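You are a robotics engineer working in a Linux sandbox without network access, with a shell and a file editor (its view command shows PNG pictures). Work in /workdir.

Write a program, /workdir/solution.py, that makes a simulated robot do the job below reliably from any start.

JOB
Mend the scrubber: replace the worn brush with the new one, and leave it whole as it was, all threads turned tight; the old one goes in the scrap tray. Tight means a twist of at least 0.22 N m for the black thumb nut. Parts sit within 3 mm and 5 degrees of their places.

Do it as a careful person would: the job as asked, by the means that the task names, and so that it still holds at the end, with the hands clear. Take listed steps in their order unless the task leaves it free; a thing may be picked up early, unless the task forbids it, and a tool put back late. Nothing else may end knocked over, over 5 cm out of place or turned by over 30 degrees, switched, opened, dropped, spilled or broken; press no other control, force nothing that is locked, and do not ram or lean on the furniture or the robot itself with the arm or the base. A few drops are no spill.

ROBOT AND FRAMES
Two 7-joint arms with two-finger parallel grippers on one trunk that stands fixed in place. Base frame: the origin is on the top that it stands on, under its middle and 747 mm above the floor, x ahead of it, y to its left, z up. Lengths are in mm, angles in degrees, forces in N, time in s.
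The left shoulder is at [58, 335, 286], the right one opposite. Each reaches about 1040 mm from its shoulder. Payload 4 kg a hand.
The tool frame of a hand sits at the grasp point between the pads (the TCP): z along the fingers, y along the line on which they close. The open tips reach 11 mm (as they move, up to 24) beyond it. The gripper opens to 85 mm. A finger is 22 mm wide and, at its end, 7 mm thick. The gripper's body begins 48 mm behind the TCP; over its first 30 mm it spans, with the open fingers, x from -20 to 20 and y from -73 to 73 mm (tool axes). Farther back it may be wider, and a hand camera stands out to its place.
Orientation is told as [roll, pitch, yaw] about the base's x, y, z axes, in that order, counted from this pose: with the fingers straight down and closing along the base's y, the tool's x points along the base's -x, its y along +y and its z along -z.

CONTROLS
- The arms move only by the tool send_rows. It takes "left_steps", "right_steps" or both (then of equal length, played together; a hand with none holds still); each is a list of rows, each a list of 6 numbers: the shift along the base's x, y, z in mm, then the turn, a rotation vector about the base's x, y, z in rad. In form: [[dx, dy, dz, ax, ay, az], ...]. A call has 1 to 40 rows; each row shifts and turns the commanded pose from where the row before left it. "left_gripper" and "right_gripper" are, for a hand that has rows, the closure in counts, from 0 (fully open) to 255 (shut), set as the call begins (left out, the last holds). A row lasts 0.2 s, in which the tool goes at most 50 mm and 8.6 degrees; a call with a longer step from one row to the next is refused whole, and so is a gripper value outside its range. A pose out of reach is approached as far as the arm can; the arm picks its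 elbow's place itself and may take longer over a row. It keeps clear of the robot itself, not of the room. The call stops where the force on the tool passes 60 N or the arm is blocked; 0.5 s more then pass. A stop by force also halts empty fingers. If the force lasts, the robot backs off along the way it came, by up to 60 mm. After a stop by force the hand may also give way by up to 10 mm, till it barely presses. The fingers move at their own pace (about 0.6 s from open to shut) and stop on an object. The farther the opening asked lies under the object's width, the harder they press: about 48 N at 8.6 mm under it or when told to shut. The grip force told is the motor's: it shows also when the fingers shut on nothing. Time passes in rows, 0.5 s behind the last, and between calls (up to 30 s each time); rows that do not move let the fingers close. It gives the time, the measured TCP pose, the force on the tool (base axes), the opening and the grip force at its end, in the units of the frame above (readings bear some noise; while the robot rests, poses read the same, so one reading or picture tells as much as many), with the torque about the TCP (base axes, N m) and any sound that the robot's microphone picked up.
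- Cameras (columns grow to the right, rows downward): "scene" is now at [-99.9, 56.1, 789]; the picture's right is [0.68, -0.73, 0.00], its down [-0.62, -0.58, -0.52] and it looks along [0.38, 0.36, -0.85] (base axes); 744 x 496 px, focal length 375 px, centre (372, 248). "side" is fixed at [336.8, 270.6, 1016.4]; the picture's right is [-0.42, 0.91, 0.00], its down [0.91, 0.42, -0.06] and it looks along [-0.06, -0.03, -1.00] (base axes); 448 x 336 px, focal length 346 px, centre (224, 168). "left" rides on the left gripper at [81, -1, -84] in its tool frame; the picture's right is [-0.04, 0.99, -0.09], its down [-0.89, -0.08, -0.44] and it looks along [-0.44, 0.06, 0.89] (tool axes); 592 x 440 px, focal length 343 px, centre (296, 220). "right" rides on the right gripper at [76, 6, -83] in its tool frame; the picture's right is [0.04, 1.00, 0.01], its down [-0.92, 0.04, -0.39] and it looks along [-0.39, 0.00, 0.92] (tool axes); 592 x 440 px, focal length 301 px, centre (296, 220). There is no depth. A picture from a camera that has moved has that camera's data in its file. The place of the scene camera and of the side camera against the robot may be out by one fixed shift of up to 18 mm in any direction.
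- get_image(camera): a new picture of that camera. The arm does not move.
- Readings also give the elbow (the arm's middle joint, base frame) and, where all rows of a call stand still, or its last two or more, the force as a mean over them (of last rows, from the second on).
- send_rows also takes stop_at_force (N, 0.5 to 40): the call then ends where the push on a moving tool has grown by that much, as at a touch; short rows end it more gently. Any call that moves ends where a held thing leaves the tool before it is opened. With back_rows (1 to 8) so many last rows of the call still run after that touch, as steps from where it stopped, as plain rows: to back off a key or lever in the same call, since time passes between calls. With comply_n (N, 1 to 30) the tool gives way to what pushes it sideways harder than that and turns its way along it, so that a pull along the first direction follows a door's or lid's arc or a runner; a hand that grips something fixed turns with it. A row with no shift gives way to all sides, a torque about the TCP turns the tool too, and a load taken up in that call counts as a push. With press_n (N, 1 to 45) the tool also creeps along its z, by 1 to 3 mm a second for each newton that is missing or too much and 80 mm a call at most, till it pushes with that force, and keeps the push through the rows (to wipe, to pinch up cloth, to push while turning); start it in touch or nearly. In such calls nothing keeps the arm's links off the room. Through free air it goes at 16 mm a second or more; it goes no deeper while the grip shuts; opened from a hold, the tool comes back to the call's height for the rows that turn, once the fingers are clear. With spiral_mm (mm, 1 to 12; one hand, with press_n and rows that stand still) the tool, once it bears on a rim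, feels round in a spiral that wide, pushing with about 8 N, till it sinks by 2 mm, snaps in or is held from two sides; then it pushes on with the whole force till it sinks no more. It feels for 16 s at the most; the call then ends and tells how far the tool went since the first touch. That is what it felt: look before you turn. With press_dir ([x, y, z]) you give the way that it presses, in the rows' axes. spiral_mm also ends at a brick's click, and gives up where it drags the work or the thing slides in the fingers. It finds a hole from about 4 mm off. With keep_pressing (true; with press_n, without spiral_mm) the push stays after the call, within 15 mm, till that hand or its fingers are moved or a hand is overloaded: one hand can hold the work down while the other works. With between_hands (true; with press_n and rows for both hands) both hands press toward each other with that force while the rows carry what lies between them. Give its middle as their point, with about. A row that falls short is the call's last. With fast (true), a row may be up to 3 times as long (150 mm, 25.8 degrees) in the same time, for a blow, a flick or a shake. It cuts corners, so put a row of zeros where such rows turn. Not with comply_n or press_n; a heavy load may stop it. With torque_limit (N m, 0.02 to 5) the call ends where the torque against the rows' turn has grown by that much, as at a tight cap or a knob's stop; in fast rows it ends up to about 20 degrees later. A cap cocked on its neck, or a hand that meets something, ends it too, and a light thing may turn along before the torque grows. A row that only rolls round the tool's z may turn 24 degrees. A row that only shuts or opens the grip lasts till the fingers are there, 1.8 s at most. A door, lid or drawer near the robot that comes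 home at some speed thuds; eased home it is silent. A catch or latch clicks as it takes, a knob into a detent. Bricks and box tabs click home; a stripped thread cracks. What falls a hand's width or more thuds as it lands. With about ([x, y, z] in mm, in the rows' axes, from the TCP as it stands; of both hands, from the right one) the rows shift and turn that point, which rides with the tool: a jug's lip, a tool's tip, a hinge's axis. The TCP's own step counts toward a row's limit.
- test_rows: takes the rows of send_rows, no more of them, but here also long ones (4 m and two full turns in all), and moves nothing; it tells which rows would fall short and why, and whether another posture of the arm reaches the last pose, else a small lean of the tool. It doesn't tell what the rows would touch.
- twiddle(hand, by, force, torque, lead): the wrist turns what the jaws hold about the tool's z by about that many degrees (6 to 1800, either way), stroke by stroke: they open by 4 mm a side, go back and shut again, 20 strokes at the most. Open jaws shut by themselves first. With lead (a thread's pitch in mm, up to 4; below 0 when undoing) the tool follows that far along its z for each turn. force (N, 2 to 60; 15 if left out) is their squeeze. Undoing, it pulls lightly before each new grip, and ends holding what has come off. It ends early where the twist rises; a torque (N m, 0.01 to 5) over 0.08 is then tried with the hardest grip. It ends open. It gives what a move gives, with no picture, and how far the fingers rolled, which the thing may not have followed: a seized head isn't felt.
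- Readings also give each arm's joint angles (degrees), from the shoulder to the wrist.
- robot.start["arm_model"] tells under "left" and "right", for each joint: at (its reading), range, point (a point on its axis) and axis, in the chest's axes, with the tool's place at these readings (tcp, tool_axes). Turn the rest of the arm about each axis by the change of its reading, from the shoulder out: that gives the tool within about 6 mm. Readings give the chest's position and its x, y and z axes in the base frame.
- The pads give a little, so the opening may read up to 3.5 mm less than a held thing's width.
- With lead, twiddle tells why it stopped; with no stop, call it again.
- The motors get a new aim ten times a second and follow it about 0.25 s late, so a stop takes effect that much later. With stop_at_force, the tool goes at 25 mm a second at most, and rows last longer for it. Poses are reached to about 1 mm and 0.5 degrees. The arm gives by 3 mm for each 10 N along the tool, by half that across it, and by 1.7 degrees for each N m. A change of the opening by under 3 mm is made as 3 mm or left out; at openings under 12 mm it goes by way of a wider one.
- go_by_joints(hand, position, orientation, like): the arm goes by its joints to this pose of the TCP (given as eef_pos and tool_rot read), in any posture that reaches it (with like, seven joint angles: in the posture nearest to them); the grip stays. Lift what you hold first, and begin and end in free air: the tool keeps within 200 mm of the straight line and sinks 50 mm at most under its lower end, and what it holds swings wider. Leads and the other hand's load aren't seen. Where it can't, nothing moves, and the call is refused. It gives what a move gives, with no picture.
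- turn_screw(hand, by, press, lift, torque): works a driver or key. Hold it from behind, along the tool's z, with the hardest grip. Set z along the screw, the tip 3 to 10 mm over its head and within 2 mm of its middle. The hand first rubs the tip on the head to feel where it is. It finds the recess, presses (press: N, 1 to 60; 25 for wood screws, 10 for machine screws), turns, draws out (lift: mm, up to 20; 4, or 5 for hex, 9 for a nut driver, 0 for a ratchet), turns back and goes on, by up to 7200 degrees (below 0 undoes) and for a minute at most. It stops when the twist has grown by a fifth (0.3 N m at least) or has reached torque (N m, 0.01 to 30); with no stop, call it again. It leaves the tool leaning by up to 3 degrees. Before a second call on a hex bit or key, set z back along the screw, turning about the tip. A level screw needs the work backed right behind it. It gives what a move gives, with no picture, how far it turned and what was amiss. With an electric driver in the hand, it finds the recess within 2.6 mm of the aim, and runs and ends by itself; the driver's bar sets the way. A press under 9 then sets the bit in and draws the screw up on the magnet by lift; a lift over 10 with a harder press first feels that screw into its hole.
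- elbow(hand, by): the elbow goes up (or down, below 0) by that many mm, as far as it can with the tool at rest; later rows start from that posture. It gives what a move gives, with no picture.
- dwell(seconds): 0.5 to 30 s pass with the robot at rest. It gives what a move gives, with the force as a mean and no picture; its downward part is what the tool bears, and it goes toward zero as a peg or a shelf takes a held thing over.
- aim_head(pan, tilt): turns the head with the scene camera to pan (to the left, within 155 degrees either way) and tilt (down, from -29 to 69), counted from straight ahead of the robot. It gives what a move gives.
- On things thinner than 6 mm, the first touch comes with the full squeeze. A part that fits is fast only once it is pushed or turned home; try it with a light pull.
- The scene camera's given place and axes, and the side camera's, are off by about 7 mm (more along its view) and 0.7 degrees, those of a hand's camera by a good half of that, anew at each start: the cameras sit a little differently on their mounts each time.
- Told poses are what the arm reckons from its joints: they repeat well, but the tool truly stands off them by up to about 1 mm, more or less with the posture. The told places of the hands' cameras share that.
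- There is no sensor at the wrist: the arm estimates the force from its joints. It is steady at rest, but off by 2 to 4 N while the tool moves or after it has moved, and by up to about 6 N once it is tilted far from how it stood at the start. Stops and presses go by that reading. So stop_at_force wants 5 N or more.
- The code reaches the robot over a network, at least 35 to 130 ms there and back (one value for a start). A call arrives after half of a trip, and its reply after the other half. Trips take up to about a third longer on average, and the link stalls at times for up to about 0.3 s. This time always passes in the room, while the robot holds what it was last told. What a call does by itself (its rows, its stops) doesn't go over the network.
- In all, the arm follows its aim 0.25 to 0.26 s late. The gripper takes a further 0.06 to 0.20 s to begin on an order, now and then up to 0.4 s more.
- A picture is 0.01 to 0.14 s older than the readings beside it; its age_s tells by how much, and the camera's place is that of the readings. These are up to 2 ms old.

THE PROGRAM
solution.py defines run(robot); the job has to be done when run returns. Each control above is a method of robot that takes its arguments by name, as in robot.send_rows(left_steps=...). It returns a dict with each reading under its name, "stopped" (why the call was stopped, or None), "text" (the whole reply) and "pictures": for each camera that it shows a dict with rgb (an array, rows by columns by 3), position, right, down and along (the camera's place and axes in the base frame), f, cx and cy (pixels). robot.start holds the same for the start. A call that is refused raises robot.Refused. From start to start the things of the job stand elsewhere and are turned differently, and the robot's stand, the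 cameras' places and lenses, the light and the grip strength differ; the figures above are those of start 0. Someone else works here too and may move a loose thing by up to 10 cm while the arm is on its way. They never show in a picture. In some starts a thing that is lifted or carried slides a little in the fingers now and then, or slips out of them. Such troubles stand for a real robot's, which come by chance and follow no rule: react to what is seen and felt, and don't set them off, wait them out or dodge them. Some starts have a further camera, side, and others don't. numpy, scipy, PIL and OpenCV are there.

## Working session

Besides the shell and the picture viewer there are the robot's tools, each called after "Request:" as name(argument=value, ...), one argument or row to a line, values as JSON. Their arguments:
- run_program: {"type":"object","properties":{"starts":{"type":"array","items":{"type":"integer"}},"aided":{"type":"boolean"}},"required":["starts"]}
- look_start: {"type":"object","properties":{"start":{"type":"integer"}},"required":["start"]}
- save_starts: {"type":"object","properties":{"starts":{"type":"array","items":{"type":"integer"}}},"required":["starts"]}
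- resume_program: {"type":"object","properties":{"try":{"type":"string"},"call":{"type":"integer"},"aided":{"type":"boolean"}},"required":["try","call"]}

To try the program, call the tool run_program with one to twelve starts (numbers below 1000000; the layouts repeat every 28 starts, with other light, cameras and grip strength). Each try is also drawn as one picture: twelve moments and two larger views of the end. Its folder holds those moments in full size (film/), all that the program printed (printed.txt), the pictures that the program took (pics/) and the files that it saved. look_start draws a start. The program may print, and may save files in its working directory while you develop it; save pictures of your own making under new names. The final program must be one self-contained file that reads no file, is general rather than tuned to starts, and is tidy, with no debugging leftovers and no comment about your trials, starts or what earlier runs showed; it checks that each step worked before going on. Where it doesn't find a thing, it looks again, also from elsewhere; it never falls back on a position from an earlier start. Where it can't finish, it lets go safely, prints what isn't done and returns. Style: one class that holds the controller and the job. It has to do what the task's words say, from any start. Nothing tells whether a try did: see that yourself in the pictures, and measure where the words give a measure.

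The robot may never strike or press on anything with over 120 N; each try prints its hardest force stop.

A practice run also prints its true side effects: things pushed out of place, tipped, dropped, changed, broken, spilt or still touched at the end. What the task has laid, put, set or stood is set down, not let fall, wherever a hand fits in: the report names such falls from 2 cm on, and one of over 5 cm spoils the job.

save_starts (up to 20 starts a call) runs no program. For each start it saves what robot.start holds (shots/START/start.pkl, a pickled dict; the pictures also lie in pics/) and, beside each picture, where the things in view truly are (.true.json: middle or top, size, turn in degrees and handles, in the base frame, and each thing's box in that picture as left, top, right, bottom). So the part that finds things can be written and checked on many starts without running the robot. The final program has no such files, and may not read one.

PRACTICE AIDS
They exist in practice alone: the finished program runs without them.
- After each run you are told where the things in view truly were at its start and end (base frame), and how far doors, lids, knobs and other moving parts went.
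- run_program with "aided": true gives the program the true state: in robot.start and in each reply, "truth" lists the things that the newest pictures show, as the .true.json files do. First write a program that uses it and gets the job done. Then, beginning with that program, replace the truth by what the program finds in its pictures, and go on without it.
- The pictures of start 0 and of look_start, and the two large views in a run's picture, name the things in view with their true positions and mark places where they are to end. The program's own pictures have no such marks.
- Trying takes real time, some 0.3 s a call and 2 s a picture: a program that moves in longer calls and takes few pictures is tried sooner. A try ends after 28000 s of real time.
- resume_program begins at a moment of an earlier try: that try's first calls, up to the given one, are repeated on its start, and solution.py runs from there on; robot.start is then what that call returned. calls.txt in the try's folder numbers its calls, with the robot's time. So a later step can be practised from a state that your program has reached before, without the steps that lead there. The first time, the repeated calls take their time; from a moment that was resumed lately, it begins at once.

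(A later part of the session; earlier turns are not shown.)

View /workdir/tmp/m1.png

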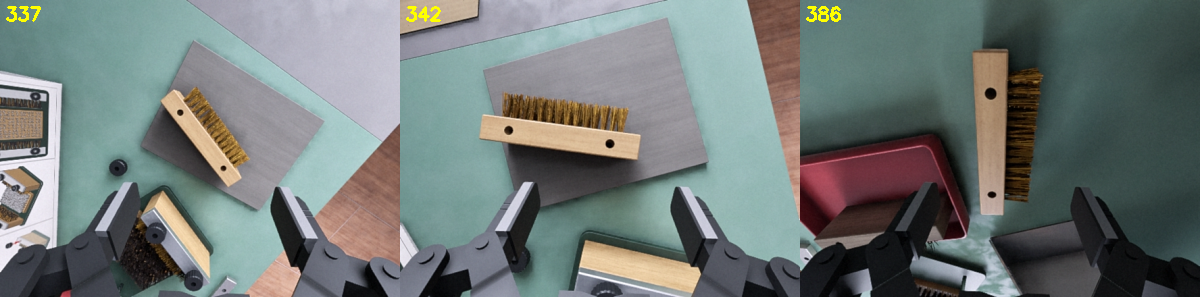

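Request:
run_program(
  starts=[84,58,87,60,117,63,64,65,67,68,98,83],
)

```text
start 84: the program ran to its end; ended at 129 s after 78 calls; force stops 0; side effects: none; picture: runs/020_start84/film.png
truly, at the start (base frame, mm): scrubber base middle [289.0, 346.0, 36.0], turned 62.0 degrees; new brush middle [275.0, 683.0, 28.0], turned 101.0 degrees; clamp bar middle [247.0, 266.0, 63.0], turned 62.0 degrees; side brush middle [326.0, 415.0, 31.0], turned -118.0 degrees; clamp bar middle [332.0, 426.0, 63.0], turned -118.0 degrees; black thumb nut middle [290.0, 243.0, 78.0], turned -59.0 degrees; black thumb nut middle [203.0, 289.0, 77.0], turned 107.0 degrees; black thumb nut middle [376.0, 403.0, 76.0], turned 62.0 degrees; black thumb nut middle [289.0, 449.0, 76.0], turned 62.0 degrees; worn brush middle [250.0, 272.0, 31.0], turned 62.0 degrees; scrub scrap top [184.0, 132.0, -3.0], turned 62.0 degrees; scrap tray middle [184.0, 132.0, 10.0], turned 62.0 degrees; spares board middle [303.0, 664.0, -3.0], turned 53.0 degrees
truly, at the end (base frame, mm): scrubber base middle [289.0, 346.0, 36.0], turned 62.0 degrees; new brush middle [275.0, 683.0, 28.0], turned 101.0 degrees; clamp bar middle [247.0, 266.0, 63.0], turned 62.0 degrees; side brush middle [326.0, 415.0, 31.0], turned -118.0 degrees; clamp bar middle [332.0, 426.0, 63.0], turned -118.0 degrees; black thumb nut middle [290.0, 243.0, 78.0], turned -59.0 degrees; black thumb nut middle [203.0, 289.0, 77.0], turned 107.0 degrees; black thumb nut middle [376.0, 403.0, 76.0], turned 62.0 degrees; black thumb nut middle [289.0, 449.0, 76.0], turned 62.0 degrees; worn brush middle [250.0, 272.0, 31.0], turned 62.0 degrees; scrub scrap top [184.0, 132.0, -3.0], turned 62.0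 degrees; spares board middle [303.0, 664.0, -3.0], turned 53.0 degrees
   ~~~~~~~~~~~~~~^^^^^^^^^^^^^^^^^^^^^^^^^^^^^^^^^^^^^^^^^^^^^^^^
  File "solution.py", line 736, in sightings
    holes = [hole for hole in self.find_holes(shot, frame(centre), reach + part.holes[-1, 0])
                              ~~~~~~~~~~~~~~~^^^^^^^^^^^^^^^^^^^^^^^^^^^^^^^^^^^^^^^^^^^^^^^^
  File "solution.py", line 399, in find_holes
    guesses = [*points[peaks][np.argsort(-score[peaks])[:30]]] + [np.zeros(3)] * (reach < 16)
                                                                 ~~~~~~~~~~~~~~^~~~~~~~~~~~~~
TypeError: can't multiply sequence by non-int of type 'numpy.bool'

start 58: the program ran to its end; ended at 117 s after 73 calls; force stops 0; side effects: none; picture: runs/020_start58/film.png
truly, at the start (base frame, mm): scrubber base middle [528.0, -471.0, 44.0], turned 6.0 degrees; new brush middle [830.0, -595.0, 35.0], turned 24.0 degrees; clamp bar middle [427.0, -481.0, 75.0], turned 6.0 degrees; side brush middle [616.0, -461.0, 39.0], turned -174.0 degrees; clamp bar middle [630.0, -460.0, 75.0], turned -174.0 degrees; black thumb nut middle [433.0, -536.0, 90.0], turned 6.0 degrees; black thumb nut middle [421.0, -426.0, 90.0], turned 6.0 degrees; black thumb nut middle [635.0, -515.0, 90.0], turned 6.0 degrees; black thumb nut middle [624.0, -405.0, 90.0], turned 6.0 degrees; worn brush middle [435.0, -480.0, 39.0], turned 6.0 degrees; scrub scrap top [310.0, -259.0, 1.0], turned -39.0 degrees; boot scrubber leaflet middle [737.0, -164.0, 124.0], turned -24.0 degrees; scrap tray middle [310.0, -259.0, 14.0], turned -39.0 degrees
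truly, at the end (base frame, mm): scrubber base middle [528.0, -471.0, 44.0], turned 6.0 degrees; new brush middle [830.0, -595.0, 35.0], turned 24.0 degrees; clamp bar middle [427.0, -481.0, 75.0], turned 6.0 degrees; side brush middle [616.0, -461.0, 39.0], turned -174.0 degrees; clamp bar middle [630.0, -460.0, 75.0], turned -174.0 degrees; black thumb nut middle [433.0, -536.0, 90.0], turned 6.0 degrees; black thumb nut middle [421.0, -426.0, 90.0], turned 6.0 degrees; black thumb nut middle [635.0, -515.0, 90.0], turned 6.0 degrees; black thumb nut middle [624.0, -405.0, 90.0], turned 6.0 degrees; worn brush middle [435.0, -480.0, 39.0], turned 6.0 degrees; scrub scrap top [310.0, -259.0, 1.0], turned -39.0 degrees; spares board middle [808.0, -627.0, 1.0], turned -52.0 degrees; boot scrubber leaflet middle [737.0, -164.0, 124.0], turned -24.0 degrees
   ~~~~~~~~~~~~~~^^^^^^^^^^^^^^^^^^^^^^^^^^^^^^^^^^^^^^^^^^^^^^^^
  File "solution.py", line 736, in sightings
    holes = [hole for hole in self.find_holes(shot, frame(centre), reach + part.holes[-1, 0])
                              ~~~~~~~~~~~~~~~^^^^^^^^^^^^^^^^^^^^^^^^^^^^^^^^^^^^^^^^^^^^^^^^
  File "solution.py", line 399, in find_holes
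    guesses = [*points[peaks][np.argsort(-score[peaks])[:30]]] + [np.zeros(3)] * (reach < 16)
                                                                 ~~~~~~~~~~~~~~^~~~~~~~~~~~~~
TypeError: can't multiply sequence by non-int of type 'numpy.bool'

start 87: the program ran to its end; ended at 122 s after 76 calls; force stops 0; side effects: none; picture: runs/020_start87/film.png
truly, at the start (base frame, mm): scrubber base middle [413.0, -565.0, 48.0], turned -16.0 degrees; new brush middle [672.0, -774.0, 39.0], turned -21.0 degrees; clamp bar middle [313.0, -537.0, 79.0], turned -16.0 degrees; side brush middle [499.0, -590.0, 42.0], turned 164.0 degrees; clamp bar middle [513.0, -594.0, 79.0], turned 164.0 degrees; black thumb nut middle [297.0, -591.0, 95.0], turned 89.0 degrees; black thumb nut middle [328.0, -483.0, 97.0], turned -81.0 degrees; black thumb nut middle [497.0, -648.0, 94.0], turned -16.0 degrees; black thumb nut middle [528.0, -540.0, 94.0], turned -16.0 degrees; worn brush middle [320.0, -539.0, 43.0], turned -16.0 degrees; scrub scrap top [227.0, -388.0, 3.0], turned -49.0 degrees
truly, at the end (base frame, mm): scrubber base middle [413.0, -565.0, 48.0], turned -16.0 degrees; new brush middle [672.0, -774.0, 39.0], turned -21.0 degrees; clamp bar middle [313.0, -537.0, 79.0], turned -16.0 degrees; side brush middle [499.0, -590.0, 42.0], turned 164.0 degrees; clamp bar middle [513.0, -594.0, 79.0], turned 164.0 degrees; black thumb nut middle [297.0, -591.0, 95.0], turned 89.0 degrees; black thumb nut middle [328.0, -483.0, 97.0], turned -81.0 degrees; black thumb nut middle [497.0, -648.0, 94.0], turned -16.0 degrees; black thumb nut middle [528.0, -540.0, 94.0], turned -16.0 degrees; worn brush middle [320.0, -539.0, 43.0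], turned -16.0 degrees; scrub scrap top [227.0, -388.0, 3.0], turned -49.0 degrees; spares board middle [635.0, -783.0, 3.0], turned -42.0 degrees; boot scrubber leaflet middle [655.0, -337.0, 128.0], turned -43.0 degrees
   ~~~~~~~~~~~~~~^^^^^^^^^^^^^^^^^^^^^^^^^^^^^^^^^^^^^^^^^^^^^^^^
  File "solution.py", line 736, in sightings
    holes = [hole for hole in self.find_holes(shot, frame(centre), reach + part.holes[-1, 0])
                              ~~~~~~~~~~~~~~~^^^^^^^^^^^^^^^^^^^^^^^^^^^^^^^^^^^^^^^^^^^^^^^^
  File "solution.py", line 399, in find_holes
    guesses = [*points[peaks][np.argsort(-score[peaks])[:30]]] + [np.zeros(3)] * (reach < 16)
                                                                 ~~~~~~~~~~~~~~^~~~~~~~~~~~~~
TypeError: can't multiply sequence by non-int of type 'numpy.bool'

start 60: the program ran to its end; ended at 118 s after 76 calls; force stops 0; side effects: none; picture: runs/020_start60/film.png
truly, at the start (base frame, mm): scrubber base middle [289.0, -385.0, 42.0], turned -87.0 degrees; new brush middle [312.0, -677.0, 32.0], turned 133.0 degrees; clamp bar middle [283.0, -281.0, 73.0], turned -87.0 degrees; side brush middle [293.0, -474.0, 36.0], turned 93.0 degrees; clamp bar middle [294.0, -488.0, 73.0], turned 93.0 degrees; black thumb nut middle [227.0, -284.0, 88.0], turned -87.0 degrees; black thumb nut middle [339.0, -278.0, 88.0], turned -87.0 degrees; black thumb nut middle [238.0, -491.0, 88.0], turned -87.0 degrees; black thumb nut middle [350.0, -485.0, 88.0], turned -87.0 degrees; worn brush middle [284.0, -289.0, 36.0], turned -87.0 degrees; scrub scrap top [192.0, -98.0, -3.0], turned -85.0 degrees; boot scrubber leaflet middle [561.0, -318.0, 116.0], turned -97.0 degrees; spares board middle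 [310.0, -672.0, -3.0], turned -104.0 degrees
truly, at the end (base frame, mm): scrubber base middle [289.0, -385.0, 42.0], turned -87.0 degrees; new brush middle [312.0, -677.0, 32.0], turned 133.0 degrees; clamp bar middle [283.0, -281.0, 73.0], turned -87.0 degrees; side brush middle [293.0, -474.0, 36.0], turned 93.0 degrees; clamp bar middle [294.0, -488.0, 73.0], turned 93.0 degrees; black thumb nut middle [227.0, -284.0, 88.0], turned -87.0 degrees; black thumb nut middle [339.0, -278.0, 88.0], turned -87.0 degrees; black thumb nut middle [238.0, -491.0, 88.0], turned -87.0 degrees; black thumb nut middle [350.0, -485.0, 88.0], turned -87.0 degrees; worn brush middle [284.0, -289.0, 36.0], turned -87.0 degrees; scrub scrap top [192.0, -98.0, -3.0], turned -85.0 degrees; spares board middle [310.0, -672.0, -3.0], turned -104.0 degrees
   ~~~~~~~~~~~~~~^^^^^^^^^^^^^^^^^^^^^^^^^^^^^^^^^^^^^^^^^^^^^^^^
  File "solution.py", line 736, in sightings
    holes = [hole for hole in self.find_holes(shot, frame(centre), reach + part.holes[-1, 0])
                              ~~~~~~~~~~~~~~~^^^^^^^^^^^^^^^^^^^^^^^^^^^^^^^^^^^^^^^^^^^^^^^^
  File "solution.py", line 399, in find_holes
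    guesses = [*points[peaks][np.argsort(-score[peaks])[:30]]] + [np.zeros(3)] * (reach < 16)
                                                                 ~~~~~~~~~~~~~~^~~~~~~~~~~~~~
TypeError: can't multiply sequence by non-int of type 'numpy.bool'

start 117: the program ran to its end; ended at 104 s after 71 calls; force stops 0; side effects: none; picture: runs/020_start117/film.png
truly, at the start (base frame, mm): scrubber base middle [519.0, -498.0, 43.0], turned -43.0 degrees; new brush middle [778.0, -682.0, 34.0], turned -108.0 degrees; clamp bar middle [444.0, -429.0, 74.0], turned -43.0 degrees; side brush middle [584.0, -558.0, 37.0], turned 137.0 degrees; clamp bar middle [594.0, -567.0, 73.0], turned 137.0 degrees; black thumb nut middle [407.0, -470.0, 90.0], turned 74.0 degrees; black thumb nut middle [482.0, -388.0, 90.0], turned 77.0 degrees; black thumb nut middle [557.0, -608.0, 88.0], turned -43.0 degrees; black thumb nut middle [632.0, -526.0, 88.0], turned -43.0 degrees; worn brush middle [450.0, -434.0, 37.0], turned -43.0 degrees; scrub scrap top [278.0, -336.0, -1.0], turned -34.0 degrees; scrap tray middle [278.0, -336.0, 10.0], turned -34.0 degrees
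truly, at the end (base frame, mm): scrubber base middle [519.0, -498.0, 43.0], turned -43.0 degrees; new brush middle [778.0, -682.0, 34.0], turned -108.0 degrees; clamp bar middle [444.0, -429.0, 74.0], turned -43.0 degrees; side brush middle [584.0, -558.0, 37.0], turned 137.0 degrees; clamp bar middle [594.0, -567.0, 73.0], turned 137.0 degrees; black thumb nut middle [407.0, -470.0, 90.0], turned 74.0 degrees; black thumb nut middle [482.0, -388.0, 90.0], turned 77.0 degrees; black thumb nut middle [557.0, -608.0, 88.0], turned -43.0 degrees; black thumb nut middle [632.0, -526.0, 88.0], turned -43.0 degrees; worn brush middle [450.0, -434.0, 37.0], turned -43.0 degrees; scrub scrap top [278.0, -336.0, -1.0], turned -34.0 degrees; spares board middle [801.0, -649.0, -1.0], turned -47.0 degrees
   ~~~~~~~~~~~~~~^^^^^^^^^^^^^^^^^^^^^^^^^^^^^^^^^^^^^^^^^^^^^^^^
  File "solution.py", line 736, in sightings
    holes = [hole for hole in self.find_holes(shot, frame(centre), reach + part.holes[-1, 0])
                              ~~~~~~~~~~~~~~~^^^^^^^^^^^^^^^^^^^^^^^^^^^^^^^^^^^^^^^^^^^^^^^^
  File "solution.py", line 399, in find_holes
    guesses = [*points[peaks][np.argsort(-score[peaks])[:30]]] + [np.zeros(3)] * (reach < 16)
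                                                                 ~~~~~~~~~~~~~~^~~~~~~~~~~~~~
TypeError: can't multiply sequence by non-int of type 'numpy.bool'

start 63: the program ran to its end; ended at 109 s after 69 calls; force stops 0; side effects: none; picture: runs/020_start63/film.png
truly, at the start (base frame, mm): scrubber base middle [534.0, 508.0, 40.0], turned 32.0 degrees; new brush middle [810.0, 730.0, 32.0], turned -117.0 degrees; clamp bar middle [454.0, 458.0, 68.0], turned 32.0 degrees; side brush middle [604.0, 552.0, 35.0], turned -148.0 degrees; clamp bar middle [615.0, 558.0, 68.0], turned -148.0 degrees; black thumb nut middle [481.0, 414.0, 83.0], turned -78.0 degrees; black thumb nut middle [426.0, 501.0, 84.0], turned -123.0 degrees; black thumb nut middle [642.0, 515.0, 82.0], turned 32.0 degrees; black thumb nut middle [587.0, 602.0, 82.0], turned 32.0 degrees; worn brush middle [459.0, 461.0, 35.0], turned 32.0 degrees; scrub scrap top [410.0, 248.0, -1.0], turned 42.0 degrees; boot scrubber leaflet middle [314.0, 724.0, 124.0], turned 42.0 degrees; scrap tray middle [410.0, 248.0, 12.0], turned 42.0 degrees
truly, at the end (base frame, mm): scrubber base middle [534.0, 508.0, 40.0], turned 32.0 degrees; new brush middle [810.0, 730.0, 32.0], turned -117.0 degrees; clamp bar middle [454.0, 458.0, 68.0], turned 32.0 degrees; side brush middle [604.0, 552.0, 35.0], turned -148.0 degrees; clamp bar middle [615.0, 558.0, 68.0], turned -148.0 degrees; black thumb nut middle [481.0, 414.0, 83.0], turned -78.0 degrees; black thumb nut middle [426.0, 501.0, 84.0], turned -123.0 degrees; black thumb nut middle [642.0, 515.0, 82.0], turned 32.0 degrees; black thumb nut middle [587.0, 602.0, 82.0], turned 32.0 degrees; worn brush middle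 [459.0, 461.0, 35.0], turned 32.0 degrees; scrub scrap top [410.0, 248.0, -1.0], turned 42.0 degrees; spares board middle [811.0, 711.0, -1.0], turned 57.0 degrees
   ~~~~~~~~~~~~~~^^^^^^^^^^^^^^^^^^^^^^^^^^^^^^^^^^^^^^^^^^^^^^^^
  File "solution.py", line 736, in sightings
    holes = [hole for hole in self.find_holes(shot, frame(centre), reach + part.holes[-1, 0])
                              ~~~~~~~~~~~~~~~^^^^^^^^^^^^^^^^^^^^^^^^^^^^^^^^^^^^^^^^^^^^^^^^
  File "solution.py", line 399, in find_holes
    guesses = [*points[peaks][np.argsort(-score[peaks])[:30]]] + [np.zeros(3)] * (reach < 16)
                                                                 ~~~~~~~~~~~~~~^~~~~~~~~~~~~~
TypeError: can't multiply sequence by non-int of type 'numpy.bool'

start 64: the program ran to its end; ended at 112 s after 70 calls; force stops 0; side effects: none; picture: runs/020_start64/film.png
truly, at the start (base frame, mm): scrubber base middle [373.0, -377.0, 47.0], turned -31.0 degrees; new brush middle [602.0, -500.0, 38.0], turned 149.0 degrees; clamp bar middle [286.0, -324.0, 78.0], turned -31.0 degrees; side brush middle [448.0, -423.0, 42.0], turned 149.0 degrees; clamp bar middle [460.0, -430.0, 78.0], turned 149.0 degrees; black thumb nut middle [257.0, -371.0, 92.0], turned -31.0 degrees; black thumb nut middle [315.0, -277.0, 93.0], turned 101.0 degrees; black thumb nut middle [431.0, -477.0, 92.0], turned -31.0 degrees; black thumb nut middle [488.0, -383.0, 92.0], turned -31.0 degrees; worn brush middle [292.0, -328.0, 42.0], turned -31.0 degrees; scrub scrap top [197.0, -172.0, 3.0], turned -63.0 degrees; boot scrubber leaflet middle [564.0, -74.0, 129.0], turned -42.0 degrees; spares board middle [611.0, -521.0, 3.0], turned -35.0 degrees
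truly, at the end (base frame, mm): scrubber base middle [373.0, -377.0, 47.0], turned -31.0 degrees; new brush middle [602.0, -500.0, 38.0], turned 149.0 degrees; clamp bar middle [286.0, -324.0, 78.0], turned -31.0 degrees; side brush middle [448.0, -423.0, 42.0], turned 149.0 degrees; clamp bar middle [460.0, -430.0, 78.0], turned 149.0 degrees; black thumb nut middle [257.0, -371.0, 92.0], turned -31.0 degrees; black thumb nut middle [315.0, -277.0, 93.0], turned 101.0 degrees; black thumb nut middle [431.0, -477.0, 92.0], turned -31.0 degrees; black thumb nut middle [488.0, -383.0, 92.0], turned -31.0 degrees; worn brush middle [292.0, -328.0, 42.0], turned -31.0 degrees; scrub scrap top [197.0, -172.0, 3.0], turned -63.0 degrees; spares board middle [611.0, -521.0, 3.0], turned -35.0 degrees
   ~~~~~~~~~~~~~~^^^^^^^^^^^^^^^^^^^^^^^^^^^^^^^^^^^^^^^^^^^^^^^^
  File "solution.py", line 736, in sightings
    holes = [hole for hole in self.find_holes(shot, frame(centre), reach + part.holes[-1, 0])
                              ~~~~~~~~~~~~~~~^^^^^^^^^^^^^^^^^^^^^^^^^^^^^^^^^^^^^^^^^^^^^^^^
  File "solution.py", line 399, in find_holes
    guesses = [*points[peaks][np.argsort(-score[peaks])[:30]]] + [np.zeros(3)] * (reach < 16)
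                                                                 ~~~~~~~~~~~~~~^~~~~~~~~~~~~~
TypeError: can't multiply sequence by non-int of type 'numpy.bool'

start 65: the program ran to its end; ended at 110 s after 72 calls; force stops 0; side effects: none; picture: runs/020_start65/film.png
truly, at the start (base frame, mm): scrubber base middle [502.0, -477.0, 35.0], turned -46.0 degrees; new brush middle [766.0, -718.0, 28.0], turned -75.0 degrees; clamp bar middle [437.0, -409.0, 64.0], turned -46.0 degrees; side brush middle [559.0, -535.0, 30.0], turned 134.0 degrees; clamp bar middle [568.0, -544.0, 64.0], turned 134.0 degrees; black thumb nut middle [400.0, -445.0, 78.0], turned -134.0 degrees; black thumb nut middle [474.0, -374.0, 77.0], turned -46.0 degrees; black thumb nut middle [531.0, -580.0, 77.0], turned -46.0 degrees; black thumb nut middle [604.0, -509.0, 77.0], turned -46.0 degrees; worn brush middle [442.0, -414.0, 30.0], turned -46.0 degrees; scrub scrap top [315.0, -358.0, -5.0], turned -47.0 degrees; scrap tray middle [315.0, -358.0, 6.0], turned -47.0 degrees; boot scrubber leaflet middle [743.0, -214.0, 116.0], turned -55.0 degrees
truly, at the end (base frame, mm): scrubber base middle [502.0, -477.0, 35.0], turned -46.0 degrees; new brush middle [766.0, -718.0, 28.0], turned -75.0 degrees; clamp bar middle [437.0, -409.0, 64.0], turned -46.0 degrees; side brush middle [559.0, -535.0, 30.0], turned 134.0 degrees; clamp bar middle [568.0, -544.0, 64.0], turned 134.0 degrees; black thumb nut middle [400.0, -445.0, 78.0], turned -134.0 degrees; black thumb nut middle [474.0, -374.0, 77.0], turned -46.0 degrees; black thumb nut middle [531.0, -580.0, 77.0], turned -46.0 degrees; black thumb nut middle [604.0, -509.0, 77.0], turned -46.0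 degrees; worn brush middle [442.0, -414.0, 30.0], turned -46.0 degrees; scrub scrap top [315.0, -358.0, -5.0], turned -47.0 degrees; spares board middle [719.0, -683.0, -4.0], turned -38.0 degrees
   ~~~~~~~~~~~~~~^^^^^^^^^^^^^^^^^^^^^^^^^^^^^^^^^^^^^^^^^^^^^^^^
  File "solution.py", line 736, in sightings
    holes = [hole for hole in self.find_holes(shot, frame(centre), reach + part.holes[-1, 0])
                              ~~~~~~~~~~~~~~~^^^^^^^^^^^^^^^^^^^^^^^^^^^^^^^^^^^^^^^^^^^^^^^^
  File "solution.py", line 399, in find_holes
    guesses = [*points[peaks][np.argsort(-score[peaks])[:30]]] + [np.zeros(3)] * (reach < 16)
                                                                 ~~~~~~~~~~~~~~^~~~~~~~~~~~~~
TypeError: can't multiply sequence by non-int of type 'numpy.bool'

start 67: the program ran to its end; ended at 120 s after 73 calls; force stops 0; side effects: none; picture: runs/020_start67/film.png
truly, at the start (base frame, mm): scrubber base middle [438.0, 203.0, 41.0], turned 29.0 degrees; new brush middle [761.0, 353.0, 32.0], turned -4.0 degrees; clamp bar middle [348.0, 153.0, 72.0], turned 29.0 degrees; side brush middle [517.0, 246.0, 35.0], turned -151.0 degrees; clamp bar middle [529.0, 253.0, 72.0], turned -151.0 degrees; black thumb nut middle [375.0, 104.0, 88.0], turned 75.0 degrees; black thumb nut middle [321.0, 202.0, 87.0], turned 29.0 degrees; black thumb nut middle [556.0, 204.0, 87.0], turned 29.0 degrees; black thumb nut middle [502.0, 302.0, 87.0], turned 29.0 degrees; worn brush middle [354.0, 157.0, 35.0], turned 29.0 degrees; scrub scrap top [257.0, -22.0, -4.0], turned 13.0 degrees; boot scrubber leaflet middle [322.0, 453.0, 124.0], turned 23.0 degrees; scrap tray middle [257.0, -22.0, 8.0], turned 13.0 degrees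; spares board middle [717.0, 315.0, -4.0], turned 16.0 degrees
truly, at the end (base frame, mm): scrubber base middle [438.0, 203.0, 41.0], turned 29.0 degrees; new brush middle [761.0, 353.0, 32.0], turned -4.0 degrees; clamp bar middle [348.0, 153.0, 72.0], turned 29.0 degrees; side brush middle [517.0, 246.0, 35.0], turned -151.0 degrees; clamp bar middle [529.0, 253.0, 72.0], turned -151.0 degrees; black thumb nut middle [375.0, 104.0, 88.0], turned 75.0 degrees; black thumb nut middle [321.0, 202.0, 87.0], turned 29.0 degrees; black thumb nut middle [556.0, 204.0, 87.0], turned 29.0 degrees; black thumb nut middle [502.0, 302.0, 87.0], turned 29.0 degrees; worn brush middle [354.0, 157.0, 35.0], turned 29.0 degrees; scrub scrap top [257.0, -22.0, -4.0], turned 13.0 degrees; spares board middle [717.0, 315.0, -4.0], turned 16.0 degrees
   ~~~~~~~~~~~~~~^^^^^^^^^^^^^^^^^^^^^^^^^^^^^^^^^^^^^^^^^^^^^^^^
  File "solution.py", line 736, in sightings
    holes = [hole for hole in self.find_holes(shot, frame(centre), reach + part.holes[-1, 0])
                              ~~~~~~~~~~~~~~~^^^^^^^^^^^^^^^^^^^^^^^^^^^^^^^^^^^^^^^^^^^^^^^^
  File "solution.py", line 399, in find_holes
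    guesses = [*points[peaks][np.argsort(-score[peaks])[:30]]] + [np.zeros(3)] * (reach < 16)
                                                                 ~~~~~~~~~~~~~~^~~~~~~~~~~~~~
TypeError: can't multiply sequence by non-int of type 'numpy.bool'

start 68: the program ran to its end; ended at 106 s after 71 calls; force stops 0; side effects: none; picture: runs/020_start68/film.png
truly, at the start (base frame, mm): scrubber base middle [603.0, -426.0, 40.0], turned -38.0 degrees; new brush middle [857.0, -649.0, 31.0], turned -59.0 degrees; clamp bar middle [525.0, -365.0, 70.0], turned -38.0 degrees; side brush middle [671.0, -478.0, 35.0], turned 142.0 degrees; clamp bar middle [682.0, -487.0, 70.0], turned 142.0 degrees; black thumb nut middle [492.0, -407.0, 85.0], turned -96.0 degrees; black thumb nut middle [558.0, -322.0, 84.0], turned -38.0 degrees; black thumb nut middle [649.0, -529.0, 84.0], turned -38.0 degrees; black thumb nut middle [715.0, -444.0, 84.0], turned -38.0 degrees; worn brush middle [530.0, -369.0, 35.0], turned -38.0 degrees; scrub scrap top [305.0, -371.0, -3.0], turned -6.0 degrees; boot scrubber leaflet middle [806.0, -221.0, 120.0], turned -30.0 degrees; scrap tray middle [305.0, -371.0, 8.0], turned -6.0 degrees
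truly, at the end (base frame, mm): scrubber base middle [603.0, -426.0, 40.0], turned -38.0 degrees; new brush middle [857.0, -649.0, 31.0], turned -59.0 degrees; clamp bar middle [525.0, -365.0, 70.0], turned -38.0 degrees; side brush middle [671.0, -478.0, 35.0], turned 142.0 degrees; clamp bar middle [682.0, -487.0, 70.0], turned 142.0 degrees; black thumb nut middle [492.0, -407.0, 85.0], turned -96.0 degrees; black thumb nut middle [558.0, -322.0, 84.0], turned -38.0 degrees; black thumb nut middle [649.0, -529.0, 84.0], turned -38.0 degrees; black thumb nut middle [715.0, -444.0, 84.0], turned -38.0 degrees; worn brush middle [530.0, -369.0, 35.0], turned -38.0 degrees; scrub scrap top [305.0, -371.0, -3.0], turned -6.0 degrees; spares board middle [838.0, -653.0, -3.0], turned -64.0 degrees
   ~~~~~~~~~~~~~~^^^^^^^^^^^^^^^^^^^^^^^^^^^^^^^^^^^^^^^^^^^^^^^^
  File "solution.py", line 736, in sightings
    holes = [hole for hole in self.find_holes(shot, frame(centre), reach + part.holes[-1, 0])
                              ~~~~~~~~~~~~~~~^^^^^^^^^^^^^^^^^^^^^^^^^^^^^^^^^^^^^^^^^^^^^^^^
  File "solution.py", line 399, in find_holes
    guesses = [*points[peaks][np.argsort(-score[peaks])[:30]]] + [np.zeros(3)] * (reach < 16)
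                                                                 ~~~~~~~~~~~~~~^~~~~~~~~~~~~~
TypeError: can't multiply sequence by non-int of type 'numpy.bool'

start 98: the program ran to its end; ended at 108 s after 71 calls; force stops 0; side effects: none; picture: runs/020_start98/film.png
truly, at the start (base frame, mm): scrubber base middle [567.0, -543.0, 42.0], turned -31.0 degrees; new brush middle [837.0, -681.0, 34.0], turned 63.0 degrees; clamp bar middle [489.0, -496.0, 70.0], turned -31.0 degrees; side brush middle [634.0, -585.0, 37.0], turned 149.0 degrees; clamp bar middle [645.0, -591.0, 70.0], turned 149.0 degrees; black thumb nut middle [463.0, -538.0, 84.0], turned 5.0 degrees; black thumb nut middle [515.0, -453.0, 83.0], turned -31.0 degrees; black thumb nut middle [619.0, -634.0, 83.0], turned -31.0 degrees; black thumb nut middle [671.0, -549.0, 83.0], turned -31.0 degrees; worn brush middle [494.0, -499.0, 37.0], turned -31.0 degrees; scrub scrap top [346.0, -352.0, 3.0], turned -34.0 degrees; yellow t-shirt middle [214.0, 7.0, 25.0], its own corners (two of the hem, then the upper outer ends) [[230.0, 18.0, 0.0], [163.0, 22.0, 0.0], [121.0, 24.0, 4.0], [311.0, 22.0, 0.0]], the middle of its top edge [118.0, 71.0, 0.0], 24% lying open; scrap tray middle [346.0, -352.0, 14.0], turned -34.0 degrees; boot scrubber leaflet middle [772.0, -273.0, 122.0], turned -37.0 degrees
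truly, at the end (base frame, mm): scrubber base middle [567.0, -543.0, 42.0], turned -31.0 degrees; new brush middle [837.0, -681.0, 34.0], turned 63.0 degrees; clamp bar middle [489.0, -496.0, 70.0], turned -31.0 degrees; side brush middle [634.0, -585.0, 37.0], turned 149.0 degrees; clamp bar middle [645.0, -591.0, 70.0], turned 149.0 degrees; black thumb nut middle [463.0, -538.0, 84.0], turned 5.0 degrees; black thumb nut middle [515.0, -453.0, 83.0], turned -31.0 degrees; black thumb nut middle [619.0, -634.0, 83.0], turned -31.0 degrees; black thumb nut middle [671.0, -549.0, 83.0], turned -31.0 degrees; worn brush middle [494.0, -499.0, 37.0], turned -31.0 degrees; scrub scrap top [346.0, -352.0, 3.0], turned -34.0 degrees; spares board middle [828.0, -708.0, 3.0], turned -36.0 degrees
   ~~~~~~~~~~~~~~^^^^^^^^^^^^^^^^^^^^^^^^^^^^^^^^^^^^^^^^^^^^^^^^
  File "solution.py", line 736, in sightings
    holes = [hole for hole in self.find_holes(shot, frame(centre), reach + part.holes[-1, 0])
                              ~~~~~~~~~~~~~~~^^^^^^^^^^^^^^^^^^^^^^^^^^^^^^^^^^^^^^^^^^^^^^^^
  File "solution.py", line 399, in find_holes
    guesses = [*points[peaks][np.argsort(-score[peaks])[:30]]] + [np.zeros(3)] * (reach < 16)
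                                                                 ~~~~~~~~~~~~~~^~~~~~~~~~~~~~
TypeError: can't multiply sequence by non-int of type 'numpy.bool'

start 83: the program ran to its end; ended at 104 s after 69 calls; force stops 0; side effects: none; picture: runs/020_start83/film.png
truly, at the start (base frame, mm): scrubber base middle [598.0, -548.0, 39.0], turned -17.0 degrees; new brush middle [813.0, -683.0, 32.0], turned -99.0 degrees; clamp bar middle [513.0, -521.0, 66.0], turned -17.0 degrees; side brush middle [672.0, -571.0, 35.0], turned 163.0 degrees; clamp bar middle [684.0, -575.0, 66.0], turned 163.0 degrees; black thumb nut middle [499.0, -567.0, 79.0], turned -17.0 degrees; black thumb nut middle [528.0, -475.0, 81.0], turned 116.0 degrees; black thumb nut middle [669.0, -621.0, 79.0], turned -17.0 degrees; black thumb nut middle [698.0, -529.0, 79.0], turned -17.0 degrees; worn brush middle [519.0, -523.0, 35.0], turned -17.0 degrees; scrub scrap top [376.0, -365.0, 1.0], turned -15.0 degrees; scrap tray middle [376.0, -365.0, 14.0], turned -15.0 degrees; yellow t-shirt middle [187.0, 22.0, 23.0], its own corners (two of the hem, then the upper outer ends) [[203.0, 33.0, -1.0], [135.0, 34.0, -1.0], [93.0, 34.0, 3.0], [283.0, 41.0, -2.0]], the middle of its top edge [88.0, 81.0, -1.0], 24% lying open
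truly, at the end (base frame, mm): scrubber base middle [598.0, -548.0, 39.0], turned -17.0 degrees; new brush middle [813.0, -683.0, 32.0], turned -99.0 degrees; clamp bar middle [513.0, -521.0, 66.0], turned -17.0 degrees; side brush middle [672.0, -571.0, 35.0], turned 163.0 degrees; clamp bar middle [684.0, -575.0, 66.0], turned 163.0 degrees; black thumb nut middle [499.0, -567.0, 79.0], turned -17.0 degrees; black thumb nut middle [528.0, -475.0, 81.0], turned 116.0 degrees; black thumb nut middle [669.0, -621.0, 79.0], turned -17.0 degrees; black thumb nut middle [698.0, -529.0, 79.0], turned -17.0 degrees; worn brush middle [519.0, -523.0, 35.0], turned -17.0 degrees; scrub scrap top [376.0, -365.0, 1.0], turned -15.0 degrees; spares board middle [864.0, -656.0, 1.0], turned -42.0 degrees
   ~~~~~~~~~~~~~~^^^^^^^^^^^^^^^^^^^^^^^^^^^^^^^^^^^^^^^^^^^^^^^^
  File "solution.py", line 736, in sightings
    holes = [hole for hole in self.find_holes(shot, frame(centre), reach + part.holes[-1, 0])
                              ~~~~~~~~~~~~~~~^^^^^^^^^^^^^^^^^^^^^^^^^^^^^^^^^^^^^^^^^^^^^^^^
  File "solution.py", line 399, in find_holes
    guesses = [*points[peaks][np.argsort(-score[peaks])[:30]]] + [np.zeros(3)] * (reach < 16)
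                                                                 ~~~~~~~~~~~~~~^~~~~~~~~~~~~~
TypeError: can't multiply sequence by non-int of type 'numpy.bool'
```

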